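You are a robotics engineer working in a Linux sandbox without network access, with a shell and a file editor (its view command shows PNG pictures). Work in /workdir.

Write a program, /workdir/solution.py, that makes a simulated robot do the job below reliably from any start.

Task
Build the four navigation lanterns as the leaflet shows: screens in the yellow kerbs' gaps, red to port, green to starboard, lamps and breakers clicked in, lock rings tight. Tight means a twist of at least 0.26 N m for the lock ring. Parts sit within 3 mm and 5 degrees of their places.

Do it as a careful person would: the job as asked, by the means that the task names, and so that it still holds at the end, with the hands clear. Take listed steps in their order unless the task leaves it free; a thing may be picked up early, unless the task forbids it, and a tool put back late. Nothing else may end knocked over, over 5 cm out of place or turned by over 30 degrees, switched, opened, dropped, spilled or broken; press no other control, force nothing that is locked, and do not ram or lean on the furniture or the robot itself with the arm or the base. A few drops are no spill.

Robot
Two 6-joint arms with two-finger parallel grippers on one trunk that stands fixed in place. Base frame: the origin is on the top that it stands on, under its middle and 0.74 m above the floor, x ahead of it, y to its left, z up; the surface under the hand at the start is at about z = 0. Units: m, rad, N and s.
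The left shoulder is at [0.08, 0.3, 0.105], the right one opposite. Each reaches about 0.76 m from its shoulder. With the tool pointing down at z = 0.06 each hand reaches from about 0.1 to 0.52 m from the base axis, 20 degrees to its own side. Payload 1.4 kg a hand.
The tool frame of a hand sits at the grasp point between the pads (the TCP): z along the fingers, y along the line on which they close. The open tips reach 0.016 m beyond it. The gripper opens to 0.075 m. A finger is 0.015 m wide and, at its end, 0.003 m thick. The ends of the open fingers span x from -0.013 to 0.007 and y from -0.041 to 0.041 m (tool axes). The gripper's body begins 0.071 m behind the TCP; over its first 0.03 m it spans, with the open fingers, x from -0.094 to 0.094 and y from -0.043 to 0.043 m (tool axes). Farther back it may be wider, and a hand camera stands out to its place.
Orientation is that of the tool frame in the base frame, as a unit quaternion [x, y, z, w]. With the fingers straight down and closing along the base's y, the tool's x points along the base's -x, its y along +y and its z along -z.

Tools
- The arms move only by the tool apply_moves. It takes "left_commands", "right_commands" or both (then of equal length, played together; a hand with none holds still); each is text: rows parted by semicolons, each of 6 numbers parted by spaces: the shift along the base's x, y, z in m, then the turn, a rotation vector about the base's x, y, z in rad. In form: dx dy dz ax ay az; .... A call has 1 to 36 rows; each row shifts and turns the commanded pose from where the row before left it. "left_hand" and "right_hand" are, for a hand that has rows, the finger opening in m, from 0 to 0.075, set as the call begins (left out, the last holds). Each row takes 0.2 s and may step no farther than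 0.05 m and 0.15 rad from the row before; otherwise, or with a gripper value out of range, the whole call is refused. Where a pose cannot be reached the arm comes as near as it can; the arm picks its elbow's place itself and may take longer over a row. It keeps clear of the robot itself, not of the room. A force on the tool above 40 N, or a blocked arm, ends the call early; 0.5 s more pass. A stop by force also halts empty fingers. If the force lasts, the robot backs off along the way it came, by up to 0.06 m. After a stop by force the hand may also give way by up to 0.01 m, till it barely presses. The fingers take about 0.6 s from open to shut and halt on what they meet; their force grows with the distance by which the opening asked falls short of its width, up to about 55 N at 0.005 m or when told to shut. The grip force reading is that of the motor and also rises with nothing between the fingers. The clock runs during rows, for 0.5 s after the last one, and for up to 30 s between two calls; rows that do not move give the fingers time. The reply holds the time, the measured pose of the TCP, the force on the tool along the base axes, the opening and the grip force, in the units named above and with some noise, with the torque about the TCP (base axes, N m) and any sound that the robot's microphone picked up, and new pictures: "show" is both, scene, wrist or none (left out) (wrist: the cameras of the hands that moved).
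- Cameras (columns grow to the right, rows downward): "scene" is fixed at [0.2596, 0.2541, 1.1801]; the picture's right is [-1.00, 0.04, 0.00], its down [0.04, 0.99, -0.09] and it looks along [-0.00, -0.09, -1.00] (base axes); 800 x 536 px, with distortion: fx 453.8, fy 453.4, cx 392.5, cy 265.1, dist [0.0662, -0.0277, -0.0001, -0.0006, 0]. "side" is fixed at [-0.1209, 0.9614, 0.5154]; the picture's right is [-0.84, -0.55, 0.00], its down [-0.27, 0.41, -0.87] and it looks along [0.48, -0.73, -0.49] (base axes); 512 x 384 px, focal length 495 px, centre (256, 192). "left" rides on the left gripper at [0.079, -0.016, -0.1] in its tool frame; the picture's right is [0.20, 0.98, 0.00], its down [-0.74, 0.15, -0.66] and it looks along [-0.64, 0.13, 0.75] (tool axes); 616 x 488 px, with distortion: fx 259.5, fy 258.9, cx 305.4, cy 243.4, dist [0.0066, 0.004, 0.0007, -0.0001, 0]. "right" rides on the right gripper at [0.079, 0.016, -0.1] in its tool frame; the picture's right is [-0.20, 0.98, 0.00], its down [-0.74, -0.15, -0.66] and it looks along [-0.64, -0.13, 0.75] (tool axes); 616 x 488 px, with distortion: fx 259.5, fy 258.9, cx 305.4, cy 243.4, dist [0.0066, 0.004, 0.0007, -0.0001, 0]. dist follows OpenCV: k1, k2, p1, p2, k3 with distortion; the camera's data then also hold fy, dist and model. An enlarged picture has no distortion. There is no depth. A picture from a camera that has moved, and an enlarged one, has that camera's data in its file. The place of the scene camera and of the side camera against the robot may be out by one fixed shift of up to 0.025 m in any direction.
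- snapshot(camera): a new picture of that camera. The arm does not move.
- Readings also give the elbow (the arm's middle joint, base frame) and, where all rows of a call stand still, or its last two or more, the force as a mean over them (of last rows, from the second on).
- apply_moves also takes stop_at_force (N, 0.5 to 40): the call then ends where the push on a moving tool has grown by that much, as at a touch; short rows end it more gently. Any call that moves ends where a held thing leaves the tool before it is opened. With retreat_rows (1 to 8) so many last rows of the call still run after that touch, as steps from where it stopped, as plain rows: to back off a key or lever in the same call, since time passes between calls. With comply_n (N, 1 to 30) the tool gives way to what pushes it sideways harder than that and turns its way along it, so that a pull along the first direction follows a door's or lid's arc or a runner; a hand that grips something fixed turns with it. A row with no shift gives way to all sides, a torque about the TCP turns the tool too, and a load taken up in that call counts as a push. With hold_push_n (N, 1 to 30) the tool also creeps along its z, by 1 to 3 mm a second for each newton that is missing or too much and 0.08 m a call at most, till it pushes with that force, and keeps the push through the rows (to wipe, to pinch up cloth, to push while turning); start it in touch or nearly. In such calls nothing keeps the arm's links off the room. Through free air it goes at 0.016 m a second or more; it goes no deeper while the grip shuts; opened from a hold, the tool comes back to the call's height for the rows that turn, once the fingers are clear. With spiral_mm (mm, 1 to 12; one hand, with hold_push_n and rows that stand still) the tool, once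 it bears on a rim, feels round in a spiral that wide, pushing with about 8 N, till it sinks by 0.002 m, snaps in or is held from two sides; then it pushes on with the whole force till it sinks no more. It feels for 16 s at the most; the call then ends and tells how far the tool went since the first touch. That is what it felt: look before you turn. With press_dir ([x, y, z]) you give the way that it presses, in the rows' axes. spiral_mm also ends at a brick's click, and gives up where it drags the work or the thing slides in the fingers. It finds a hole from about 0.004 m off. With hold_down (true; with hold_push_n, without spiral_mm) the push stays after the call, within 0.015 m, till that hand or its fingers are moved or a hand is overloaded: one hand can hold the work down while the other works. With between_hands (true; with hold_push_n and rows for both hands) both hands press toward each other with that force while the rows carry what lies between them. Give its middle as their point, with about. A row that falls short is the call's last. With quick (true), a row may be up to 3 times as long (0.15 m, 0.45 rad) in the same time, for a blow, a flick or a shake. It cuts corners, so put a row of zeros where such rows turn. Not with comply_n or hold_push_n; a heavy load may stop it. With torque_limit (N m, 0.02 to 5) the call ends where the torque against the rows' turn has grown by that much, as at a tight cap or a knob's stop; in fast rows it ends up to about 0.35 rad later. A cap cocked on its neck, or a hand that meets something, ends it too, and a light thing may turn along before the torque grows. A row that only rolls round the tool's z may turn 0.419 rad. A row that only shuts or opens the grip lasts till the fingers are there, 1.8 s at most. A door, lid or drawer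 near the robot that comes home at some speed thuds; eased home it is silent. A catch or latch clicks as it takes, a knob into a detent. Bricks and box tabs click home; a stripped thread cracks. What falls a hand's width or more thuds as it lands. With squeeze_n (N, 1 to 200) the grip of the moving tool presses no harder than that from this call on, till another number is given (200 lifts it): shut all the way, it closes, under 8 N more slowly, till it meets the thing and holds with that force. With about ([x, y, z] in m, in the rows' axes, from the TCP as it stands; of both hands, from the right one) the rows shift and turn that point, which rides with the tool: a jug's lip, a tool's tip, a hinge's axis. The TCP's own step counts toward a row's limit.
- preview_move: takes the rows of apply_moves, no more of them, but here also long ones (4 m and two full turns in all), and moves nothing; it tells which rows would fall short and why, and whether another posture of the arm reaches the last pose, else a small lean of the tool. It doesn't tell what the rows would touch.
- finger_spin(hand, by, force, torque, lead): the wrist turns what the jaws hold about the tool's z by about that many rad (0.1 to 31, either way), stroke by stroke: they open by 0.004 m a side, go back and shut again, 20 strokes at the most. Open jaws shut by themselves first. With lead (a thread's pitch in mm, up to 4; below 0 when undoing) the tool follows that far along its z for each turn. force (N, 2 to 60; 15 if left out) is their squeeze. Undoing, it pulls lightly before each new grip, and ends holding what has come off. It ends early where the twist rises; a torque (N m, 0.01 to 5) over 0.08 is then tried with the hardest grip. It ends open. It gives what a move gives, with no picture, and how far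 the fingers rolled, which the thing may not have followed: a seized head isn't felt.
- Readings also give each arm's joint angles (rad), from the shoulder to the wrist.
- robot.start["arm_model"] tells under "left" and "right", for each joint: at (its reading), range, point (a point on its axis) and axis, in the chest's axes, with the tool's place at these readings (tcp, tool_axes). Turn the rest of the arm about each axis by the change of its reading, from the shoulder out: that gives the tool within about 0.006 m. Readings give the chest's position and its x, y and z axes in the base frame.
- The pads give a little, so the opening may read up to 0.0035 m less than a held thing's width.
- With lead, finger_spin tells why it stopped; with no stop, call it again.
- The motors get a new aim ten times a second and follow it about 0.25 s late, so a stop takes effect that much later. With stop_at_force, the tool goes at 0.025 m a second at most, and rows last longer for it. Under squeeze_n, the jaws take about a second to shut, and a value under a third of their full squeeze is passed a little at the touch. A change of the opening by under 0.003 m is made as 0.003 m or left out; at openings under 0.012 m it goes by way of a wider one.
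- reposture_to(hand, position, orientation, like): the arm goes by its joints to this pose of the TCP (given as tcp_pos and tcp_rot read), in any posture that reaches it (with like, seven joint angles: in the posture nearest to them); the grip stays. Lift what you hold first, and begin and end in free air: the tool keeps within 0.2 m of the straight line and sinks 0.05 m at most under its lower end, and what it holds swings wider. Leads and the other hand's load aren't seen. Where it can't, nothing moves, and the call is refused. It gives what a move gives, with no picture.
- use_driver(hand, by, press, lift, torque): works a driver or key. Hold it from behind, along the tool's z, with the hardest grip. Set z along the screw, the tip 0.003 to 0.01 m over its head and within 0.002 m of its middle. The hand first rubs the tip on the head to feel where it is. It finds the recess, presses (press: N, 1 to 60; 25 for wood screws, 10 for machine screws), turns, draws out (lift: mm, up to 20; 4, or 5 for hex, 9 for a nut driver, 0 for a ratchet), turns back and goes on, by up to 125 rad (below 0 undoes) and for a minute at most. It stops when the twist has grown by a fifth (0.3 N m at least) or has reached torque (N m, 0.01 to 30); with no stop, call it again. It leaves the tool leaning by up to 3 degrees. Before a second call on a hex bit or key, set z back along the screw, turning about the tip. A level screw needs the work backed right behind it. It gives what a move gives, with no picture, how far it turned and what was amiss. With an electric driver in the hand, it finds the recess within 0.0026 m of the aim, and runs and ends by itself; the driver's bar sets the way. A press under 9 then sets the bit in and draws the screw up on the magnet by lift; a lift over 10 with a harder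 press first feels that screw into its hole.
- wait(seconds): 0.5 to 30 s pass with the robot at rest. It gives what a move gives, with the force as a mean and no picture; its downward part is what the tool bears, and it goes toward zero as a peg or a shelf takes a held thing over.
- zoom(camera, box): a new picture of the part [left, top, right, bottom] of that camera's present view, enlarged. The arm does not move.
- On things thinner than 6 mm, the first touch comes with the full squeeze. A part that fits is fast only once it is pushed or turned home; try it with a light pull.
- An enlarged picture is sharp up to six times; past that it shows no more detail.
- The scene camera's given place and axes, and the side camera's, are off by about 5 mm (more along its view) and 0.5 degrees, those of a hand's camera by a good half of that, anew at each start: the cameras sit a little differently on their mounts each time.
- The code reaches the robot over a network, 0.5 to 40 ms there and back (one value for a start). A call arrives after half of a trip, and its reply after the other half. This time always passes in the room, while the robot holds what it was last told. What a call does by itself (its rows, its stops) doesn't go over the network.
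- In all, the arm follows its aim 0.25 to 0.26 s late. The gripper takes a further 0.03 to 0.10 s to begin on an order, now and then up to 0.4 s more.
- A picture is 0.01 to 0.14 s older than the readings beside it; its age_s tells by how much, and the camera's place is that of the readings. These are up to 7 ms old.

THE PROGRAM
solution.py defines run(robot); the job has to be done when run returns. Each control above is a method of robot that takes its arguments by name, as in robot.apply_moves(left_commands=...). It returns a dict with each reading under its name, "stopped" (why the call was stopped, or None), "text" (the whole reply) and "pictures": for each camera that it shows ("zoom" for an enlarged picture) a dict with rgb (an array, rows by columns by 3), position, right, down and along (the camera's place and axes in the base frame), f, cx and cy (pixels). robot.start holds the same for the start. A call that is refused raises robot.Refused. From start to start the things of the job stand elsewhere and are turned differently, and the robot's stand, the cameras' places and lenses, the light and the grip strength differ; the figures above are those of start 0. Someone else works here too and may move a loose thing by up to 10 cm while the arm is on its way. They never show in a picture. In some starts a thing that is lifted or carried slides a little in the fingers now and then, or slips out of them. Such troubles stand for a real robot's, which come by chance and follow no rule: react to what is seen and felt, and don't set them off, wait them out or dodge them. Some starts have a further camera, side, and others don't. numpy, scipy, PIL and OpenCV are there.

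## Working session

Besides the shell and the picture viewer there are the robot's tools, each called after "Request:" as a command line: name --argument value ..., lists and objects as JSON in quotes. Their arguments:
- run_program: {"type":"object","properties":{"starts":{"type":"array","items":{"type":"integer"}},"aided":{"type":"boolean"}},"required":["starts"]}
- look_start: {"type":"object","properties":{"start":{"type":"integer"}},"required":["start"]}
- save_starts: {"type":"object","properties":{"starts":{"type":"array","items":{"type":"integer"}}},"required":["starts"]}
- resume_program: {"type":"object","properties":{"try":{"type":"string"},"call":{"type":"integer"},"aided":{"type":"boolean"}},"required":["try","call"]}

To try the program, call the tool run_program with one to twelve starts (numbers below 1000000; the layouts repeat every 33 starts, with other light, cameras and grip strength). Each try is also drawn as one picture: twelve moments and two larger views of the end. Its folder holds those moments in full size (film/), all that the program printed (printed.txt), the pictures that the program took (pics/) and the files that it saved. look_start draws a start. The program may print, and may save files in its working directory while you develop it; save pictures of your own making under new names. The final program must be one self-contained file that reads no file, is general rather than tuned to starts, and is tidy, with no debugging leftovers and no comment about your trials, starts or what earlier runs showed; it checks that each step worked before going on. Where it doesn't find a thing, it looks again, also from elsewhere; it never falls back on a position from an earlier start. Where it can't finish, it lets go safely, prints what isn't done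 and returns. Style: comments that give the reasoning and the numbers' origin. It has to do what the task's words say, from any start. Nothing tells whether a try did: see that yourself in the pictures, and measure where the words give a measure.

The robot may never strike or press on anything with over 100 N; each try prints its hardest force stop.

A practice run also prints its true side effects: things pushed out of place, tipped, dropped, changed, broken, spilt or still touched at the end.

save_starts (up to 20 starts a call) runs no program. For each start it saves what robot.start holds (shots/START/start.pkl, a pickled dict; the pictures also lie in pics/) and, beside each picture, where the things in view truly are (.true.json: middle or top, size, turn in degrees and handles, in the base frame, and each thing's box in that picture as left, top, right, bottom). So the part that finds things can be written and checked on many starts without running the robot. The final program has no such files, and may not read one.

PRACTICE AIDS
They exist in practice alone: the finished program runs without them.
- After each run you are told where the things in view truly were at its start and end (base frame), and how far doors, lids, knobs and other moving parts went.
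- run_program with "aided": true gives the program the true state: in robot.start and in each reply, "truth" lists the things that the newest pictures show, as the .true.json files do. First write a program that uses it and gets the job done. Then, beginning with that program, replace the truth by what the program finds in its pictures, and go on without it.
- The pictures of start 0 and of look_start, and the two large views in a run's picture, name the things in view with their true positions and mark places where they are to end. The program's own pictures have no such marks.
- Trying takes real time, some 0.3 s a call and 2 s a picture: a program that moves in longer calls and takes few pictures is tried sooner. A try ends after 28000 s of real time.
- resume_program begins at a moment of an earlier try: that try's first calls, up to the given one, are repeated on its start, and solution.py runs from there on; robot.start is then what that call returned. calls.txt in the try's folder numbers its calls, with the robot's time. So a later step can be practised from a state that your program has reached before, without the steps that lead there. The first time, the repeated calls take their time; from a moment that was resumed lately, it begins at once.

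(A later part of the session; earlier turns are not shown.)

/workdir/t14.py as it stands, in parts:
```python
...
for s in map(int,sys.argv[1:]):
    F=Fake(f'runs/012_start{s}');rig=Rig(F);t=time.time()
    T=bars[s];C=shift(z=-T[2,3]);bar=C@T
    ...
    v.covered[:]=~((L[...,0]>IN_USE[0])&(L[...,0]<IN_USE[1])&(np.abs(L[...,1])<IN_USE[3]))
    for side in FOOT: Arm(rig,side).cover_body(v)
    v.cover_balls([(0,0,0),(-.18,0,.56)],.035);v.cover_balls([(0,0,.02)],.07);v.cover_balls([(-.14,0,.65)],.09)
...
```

View /tmp/m1.png

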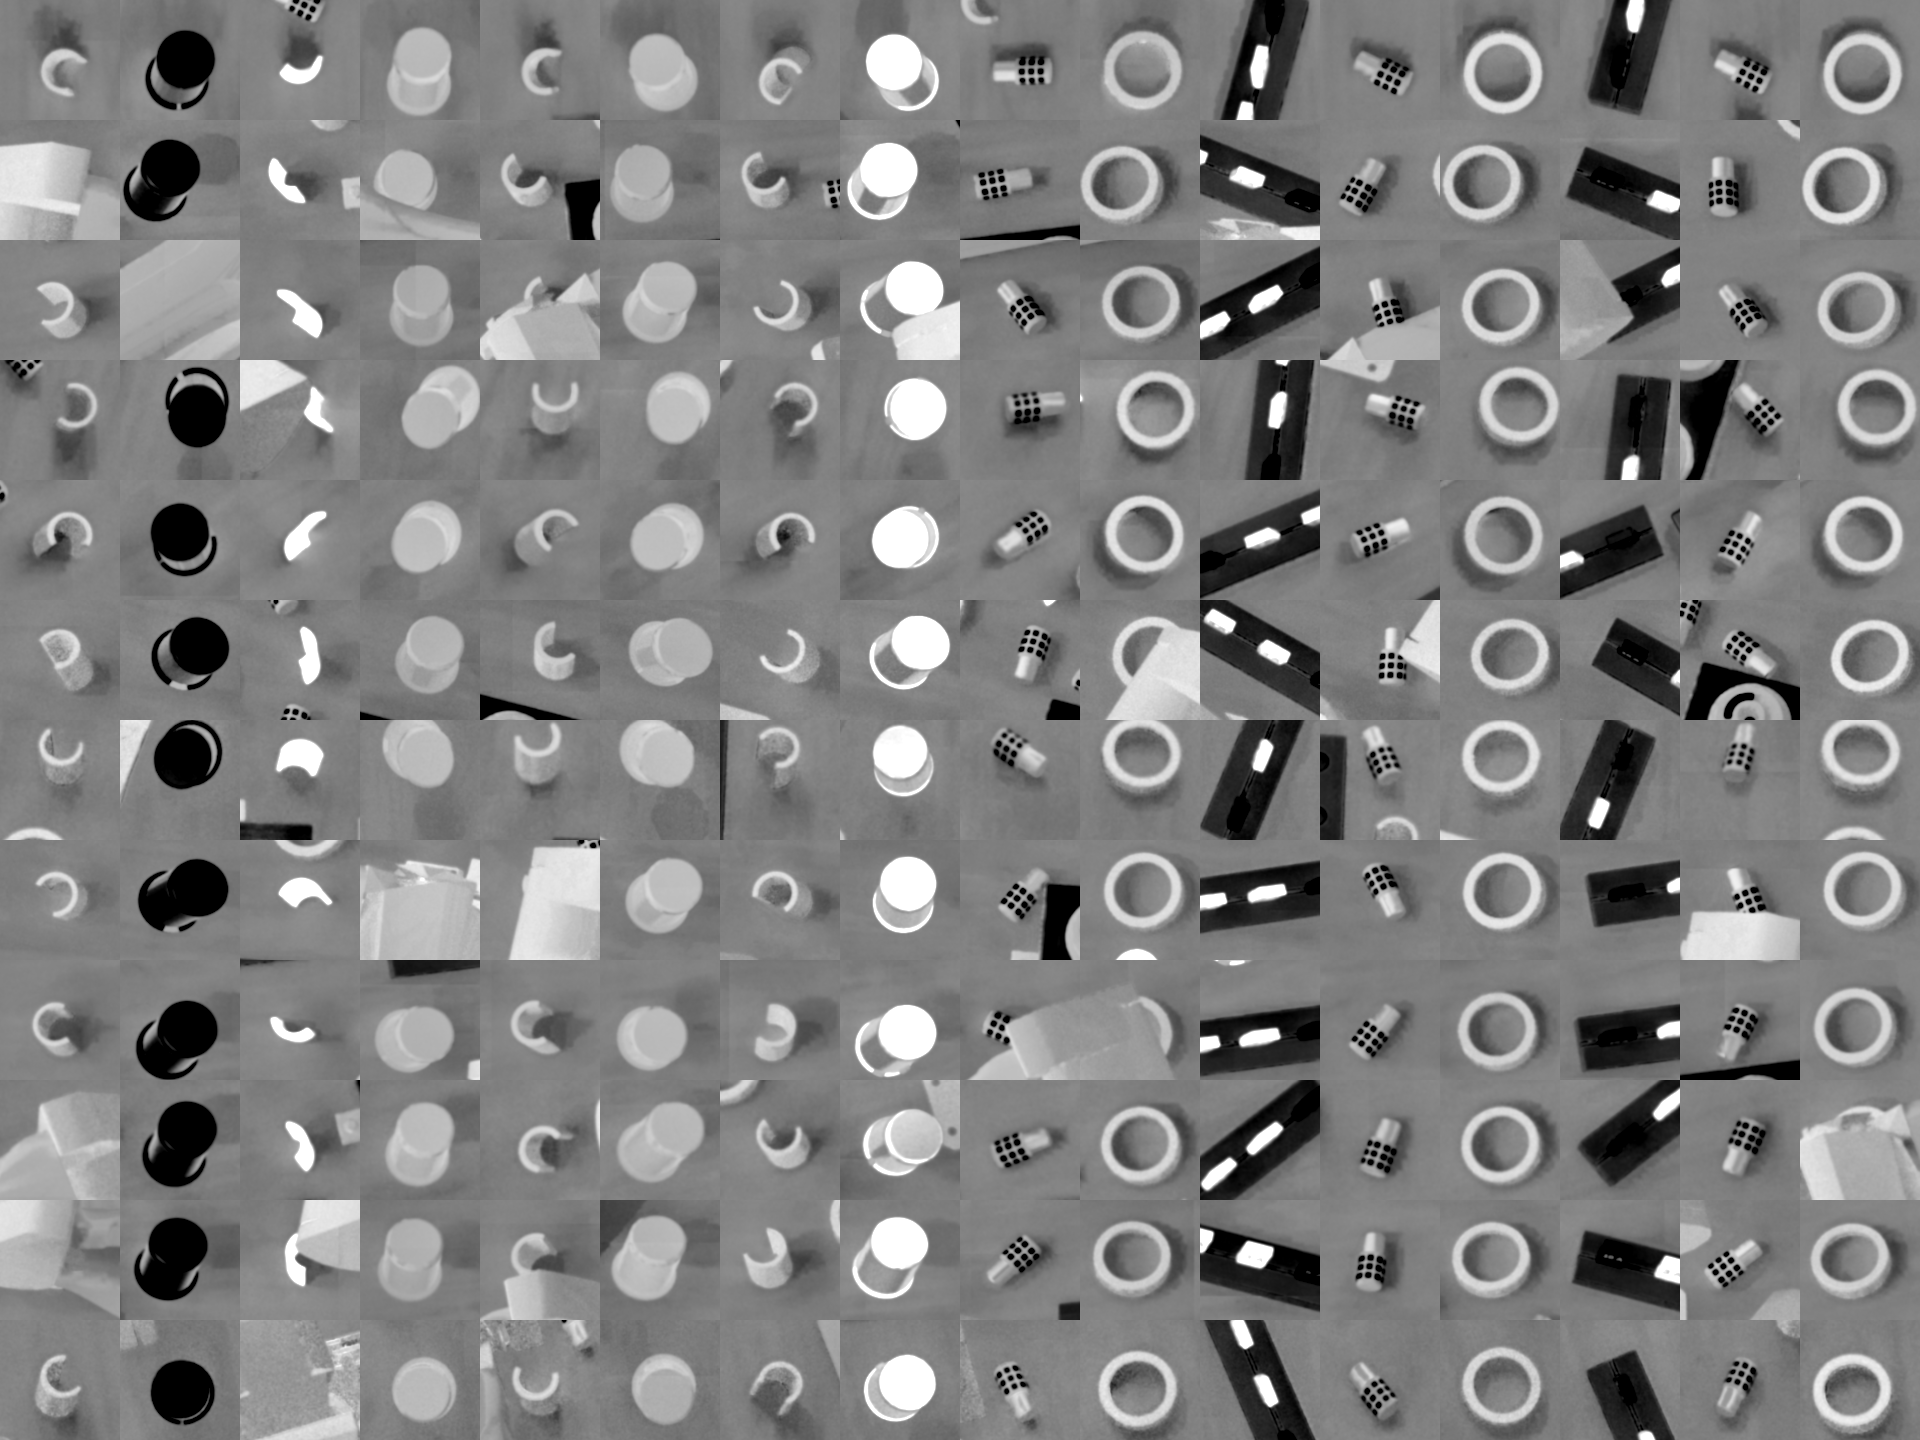

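```bash
cd /workdir && sed -i 's/rig=Rig(F);t=time.time()/rig=Rig(F);arms=[Arm(rig,k) for k in FOOT];t=time.time()/; s/for side in FOOT: Arm(rig,side).cover_body(v)/for a in arms: a.cover_body(v)/' t14.py && python3 t14.py 0 2 4 10 2>&1 | cut -c1-150
```

```text
0 10.3
   clear lens             0.97 1.0 0 ('clear lantern lens', -142.0, [-0.0, 8.0, -0.0]) [ 0.23 -0.05  0.14]
   clear lens             0.96 1.0 0 ('clear lantern lens', 179.0, [-0.0, 8.0, -0.0]) [ 0.37 -0.06  0.15]
   green lens             0.95 1.0 0 ('green lantern lens', -108.0, [-0.0, 8.0, -0.0]) [-0.94 -1.95  0.58]
   purple breaker         0.9 1.0 165  [-0.32  0.33  0.48]
   black lock ring        0.89 1.0 0 ('lock ring', 125.0, [-2.0, 9.0, -0.0]) [-0.77 -0.07  0.21]
   purple breaker         0.87 1.0 165 ('three amp blade breaker', -107.0, [1.0, 7.0, 0.0]) [-0.35  0.33  0.48]
   black lock ring        0.86 1.0 0  [-0.97 -0.06  0.19]
   black wide screen      0.85 1.0 -165  
   red breaker            0.84 1.0 75  [-1.05  0.89 -0.38]
   red breaker            0.84 1.0 165 ('ten amp blade breaker', -107.0, [0.0, 8.0, 0.0]) [-0.53  0.89 -0.44]
   black wide screen      0.82 1.0 -30 ('wide light screen', -36.0, [-1.0, 9.0, 0.0]) [-1.2  -0.02  0.07]
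   grey medium screen     0.82 1.0 0 ('medium light screen', -5.0, [1.0, 9.0, 0.0]) [-0.25 -0.06  0.16]
   orange breaker         0.79 1.0 120  [-0.12  0.31 -0.74]
   red lens               0.77 1.0 0 ('red lantern lens', -29.0, [-1.0, 6.0, -0.0]) [-0.38  0.76 -0.33]
   black lock ring        0.76 1.0 0 ('lock ring', -25.0, [-1.0, 7.0, -0.0]) [-0.71 -0.06  0.17]
   black wide screen      0.74 1.0 -15 ('wide light screen', -22.0, [-0.0, 9.0, 0.0]) [-0.87 -0.05  0.16]
   blue narrow screen     0.73 1.0 105 ('narrow light screen', 101.0, [-3.0, 9.0, 0.0]) [-0.6  -0.24  0.55]
   orange breaker         0.72 1.0 165  [-0.31  0.37 -0.71]
   white lamp             0.68 1.0 0  [-0.06  0.28 -0.69]
   red lens               0.59 -0.1 0  [-0.79  0.71 -0.16]
   grey medium screen     0.48 1.0 -165 ('lock ring', 78.0, [-20.0, 2.0, 11.0]) [-0.58 -0.06  0.17]
   black wide screen      0.46 1.0 -45 ('lock ring', 78.0, [16.0, 2.0, 11.0]) [-0.62 -0.04  0.11]
   grey medium screen     0.46 1.0 180  [-0.8  -0.02  0.07]
   white lamp             0.44 0.0 150 ('lantern lamp', -29.0, [-1.0, 9.0, -0.0]) [ 0.14 -0.03  0.06]
   white lamp             0.38 0.0 180 ('lantern lamp', -1.0, [-1.0, 8.0, -0.0]) [ 0.1  -0.02  0.05]
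   white lamp             0.35 0.0 150 ('lantern lamp', -28.0, [-1.0, 9.0, -0.0]) [ 0.   -0.02  0.04]
   white lamp             0.33 0.0 -165  [ 0.18 -0.03  0.06]
   grey medium screen     0.33 1.0 -15  
   grey medium screen     0.24 1.0 -135  [-0.09  0.02 -0.03]
2 10.0
   clear lens             0.96 1.0 0 ('clear lantern lens', 48.0, [0.0, -0.0, -0.0]) [ 0.24 -0.05  0.14]
   clear lens             0.94 1.0 0 ('clear lantern lens', -47.0, [-2.0, -0.0, -0.0]) [ 0.27 -0.04  0.1 ]
   black lock ring        0.92 1.0 0 ('lock ring', 83.0, [-8.0, 1.0, -0.0]) [-0.95 -0.05  0.16]
   black lock ring        0.91 1.0 0 ('lock ring', -1.0, [-4.0, 0.0, -0.0]) [-0.97 -0.05  0.17]
   black lock ring        0.91 1.0 0 ('lock ring', 19.0, [-6.0, -1.0, -0.0]) [-0.94 -0.06  0.2 ]
   black wide screen      0.89 1.0 -90 ('wide light screen', -87.0, [-8.0, -2.0, 0.0]) [-1.1  -0.04  0.13]
   black lock ring        0.89 1.0 0  [-1.01 -0.05  0.18]
   purple breaker         0.88 1.0 15  [-0.28  0.31  0.45]
   purple breaker         0.87 1.0 15 ('three amp blade breaker', -73.0, [-1.0, -3.0, 0.0]) [-0.26  0.33  0.48]
   blue narrow screen     0.84 1.0 -60 ('narrow light screen', -66.0, [-7.0, -2.0, 0.0]) [-0.83 -0.36  0.68]
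   red breaker            0.83 1.0 0  
   green lens             0.75 1.0 0 ('green lantern lens', -167.0, [2.0, -2.0, -0.0]) [-0.95 -1.5   0.42]
   orange breaker         0.73 1.0 15  [-0.26  0.39 -0.78]
   orange breaker         0.73 1.0 135  [-0.14  0.32 -0.76]
   red lens               0.69 -0.1 30  
   grey medium screen     0.69 1.0 150  [ 0.21 -0.03  0.07]
   white lamp             0.67 1.0 0  [-0.09  0.29 -0.74]
   black wide screen      0.66 1.0 -135 ('wide light screen', -143.0, [-7.0, -5.0, 0.0]) [-0.98 -0.03  0.11]
   black wide screen      0.61 1.0 -45  
   grey medium screen     0.51 1.0 180  [-0.05 -0.04  0.07]
   grey medium screen     0.43 1.0 60  [-0.6  -0.01  0.03]
   white lamp             0.41 0.0 90  [ 0.22 -0.03  0.07]
   purple breaker         0.41 1.0 105  [-0.3  -0.    0.08]
   grey medium screen     0.4 1.0 -60  [-0.61 -0.04  0.16]
   grey medium screen     0.39 1.0 -15  [-0.05  0.02 -0.04]
   red breaker            0.38 1.0 105  [-0.35  0.04  0.  ]
   white lamp             0.34 0.0 -150 ('lantern lamp', 28.0, [-3.0, -0.0, -0.0]) [ 0.1  -0.01  0.01]
   orange breaker         0.32 1.0 90  [-0.22  0.    0.  ]
   black wide screen      0.3 1.0 -90  [-0.7  -0.08  0.26]
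   white lamp             0.3 -1.0 180 ('lantern lamp', 28.0, [-11.0, -3.0, 12.0]) [ 0.12 -0.01  0.01]
   black wide screen      0.23 1.0 -15  [-0.17 -0.01  0.04]
   black wide screen      0.22 1.0 45  [-0.97 -0.01  0.05]
   black wide screen      0.17 1.0 -165  [ 0.04 -0.02  0.04]
   grey medium screen     0.15 1.0 -90  [-0.68 -0.08  0.26]
4 7.6
   clear lens             0.96 1.0 0 ('clear lantern lens', -176.0, [1.0, 4.0, -0.0]) [ 0.36 -0.06  0.15]
   clear lens             0.96 1.0 0 ('clear lantern lens', 65.0, [1.0, 4.0, -0.0]) [ 0.36 -0.06  0.15]
   green lens             0.93 1.0 0 ('green lantern lens', -42.0, [0.0, 3.0, -0.0]) [-0.64 -1.67  0.45]
   black wide screen      0.86 1.0 150 ('wide light screen', 147.0, [-4.0, 4.0, 0.0]) [-1.3  -0.01  0.05]
   black lock ring        0.86 1.0 0 ('lock ring', 170.0, [-2.0, 4.0, -0.0]) [-0.82 -0.07  0.19]
   black lock ring        0.83 1.0 0 ('lock ring', -3.0, [-2.0, 5.0, -0.0]) [-0.75 -0.08  0.22]
   black lock ring        0.82 1.0 0 ('lock ring', 110.0, [-2.0, 4.0, -0.0]) [-0.71 -0.08  0.22]
   red lens               0.81 1.0 0 ('red lantern lens', 43.0, [-1.0, 2.0, -0.0]) [-0.31  0.88 -0.39]
   blue narrow screen     0.8 1.0 -150 ('narrow light screen', -153.0, [-5.0, 3.0, 0.0]) [-0.76 -0.32  0.65]
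   orange breaker         0.78 1.0 120  [-0.12  0.32 -0.72]
   purple breaker         0.77 1.0 165 ('three amp blade breaker', -99.0, [-0.0, 3.0, 0.0]) [-0.18  0.25  0.38]
   black wide screen      0.76 1.0 165 ('wide light screen', 160.0, [-4.0, 5.0, 0.0]) [-1.31 -0.01  0.04]
   purple breaker         0.75 1.0 165  [-0.18  0.25  0.37]
   red breaker            0.73 1.0 165 ('ten amp blade breaker', -99.0, [0.0, 3.0, 0.0]) [-0.32  0.69 -0.31]
   white lamp             0.64 1.0 0  [-0.09  0.28 -0.67]
   grey medium screen     0.47 1.0 -15  [-0.57 -0.03  0.11]
   grey medium screen     0.37 1.0 -165 ('medium light screen', -171.0, [-5.0, 5.0, 0.0]) [-0.66 -0.01  0.04]
   white lamp             0.35 0.0 75  [ 0.09 -0.02  0.05]
   white lamp             0.34 0.0 -60 ('lantern lamp', 121.0, [-1.0, 1.0, -0.0]) [ 0.09 -0.03  0.06]
   white lamp             0.33 0.0 -105 ('lantern lamp', 81.0, [-4.0, 4.0, -0.0]) [ 0.11 -0.02  0.05]
   orange breaker         0.31 1.0 165  [-0.31  0.31 -0.51]
   white lamp             0.3 1.0 0 ('lantern lamp', -87.0, [-3.0, 5.0, 12.0]) [ 0.19 -0.02  0.03]
   black wide screen      0.29 1.0 -135  [-0.57 -0.01  0.05]
   black wide screen      0.26 1.0 60  [-0.56 -0.01  0.05]
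   black wide screen      0.15 1.0 -150  [-0.23  0.02 -0.03]
   grey medium screen     0.11 1.0 105  [-0.13  0.03 -0.04]
10 8.7
   green lens             0.96 1.0 0 ('green lantern lens', -66.0, [4.0, 6.0, -0.0]) [-0.94 -1.43  0.39]
   clear lens             0.96 1.0 0 ('clear lantern lens', 105.0, [5.0, 6.0, -0.0]) [ 0.15 -0.05  0.14]
   clear lens             0.94 1.0 0 ('clear lantern lens', 66.0, [3.0, 6.0, -0.0]) [ 0.18 -0.04  0.11]
   black lock ring        0.93 1.0 0 ('lock ring', 101.0, [1.0, 7.0, -0.0]) [-0.98 -0.06  0.18]
   black lock ring        0.93 1.0 0 ('lock ring', 145.0, [-0.0, 8.0, -0.0]) [-0.99 -0.06  0.17]
   black lock ring        0.91 1.0 0 ('lock ring', -43.0, [2.0, 7.0, -0.0]) [-1.02 -0.05  0.16]
   black wide screen      0.88 1.0 -135 ('wide light screen', -133.0, [-0.0, 7.0, -0.0]) [-1.14 -0.05  0.14]
   red lens               0.88 1.0 0 ('red lantern lens', 54.0, [3.0, 6.0, -0.0]) [-0.67  1.14 -0.54]
   red breaker            0.83 1.0 105  [-0.93  0.87 -0.33]
   purple breaker         0.83 1.0 165 ('three amp blade breaker', -112.0, [3.0, 5.0, 0.0]) [-0.42  0.34  0.46]
   purple breaker         0.82 1.0 150  [-0.42  0.33  0.42]
   black wide screen      0.82 1.0 -105  [-1.11 -0.05  0.14]
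   red breaker            0.79 1.0 150 ('ten amp blade breaker', -112.0, [4.0, 5.0, 0.0]) [-0.62  0.9  -0.47]
   orange breaker         0.77 1.0 105  [-0.13  0.31 -0.75]
   orange breaker         0.77 1.0 150  [-0.41  0.41 -0.79]
   white lamp             0.71 1.0 0  [-0.12  0.3  -0.72]
   grey medium screen     0.68 1.0 0 ('medium light screen', 85.0, [-21.0, 5.0, 0.0]) [-0.57 -0.05  0.16]
   red lens               0.64 -0.1 -105  [-0.64  0.72 -0.17]
   grey medium screen     0.59 1.0 0  [ 0.04 -0.05  0.08]
   grey medium screen     0.42 1.0 15  [-0.07 -0.01  0.01]
   purple breaker         0.4 1.0 90  [-0.28  0.    0.09]
   white lamp             0.4 0.0 120 ('lantern lamp', -56.0, [-0.0, 5.0, -0.0]) [ 0.22 -0.04  0.08]
   red breaker            0.36 1.0 90  [-0.17  0.03 -0.01]
   white lamp             0.35 0.0 150  [ 0.04 -0.02  0.05]
   white lamp             0.32 0.0 180 ('lantern lamp', -10.0, [0.0, 8.0, -0.0]) [-0.   -0.02  0.03]
   white lamp             0.31 0.0 60  [ 0.06 -0.06  0.14]
   grey medium screen     0.31 1.0 165  [ 0.04 -0.01  0.03]
   white lamp             0.3 0.0 -60 ('lantern lamp', 131.0, [0.0, 7.0, -0.0]) [ 0.07 -0.01  0.02]
   white lamp             0.28 0.0 90  [ 0.03 -0.05  0.08]
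   black wide screen      0.24 1.0 -30  [-0.09 -0.02  0.04]
   grey medium screen     0.22 1.0 -120  [ 0.28 -0.02  0.06]
   orange breaker         0.2 1.0 135  [-0.12  0.29 -0.72]
   grey medium screen     0.19 1.0 -60  [-0.69 -0.03  0.13]
   black wide screen      0.17 1.0 180  [ 0.18 -0.02  0.07]
```

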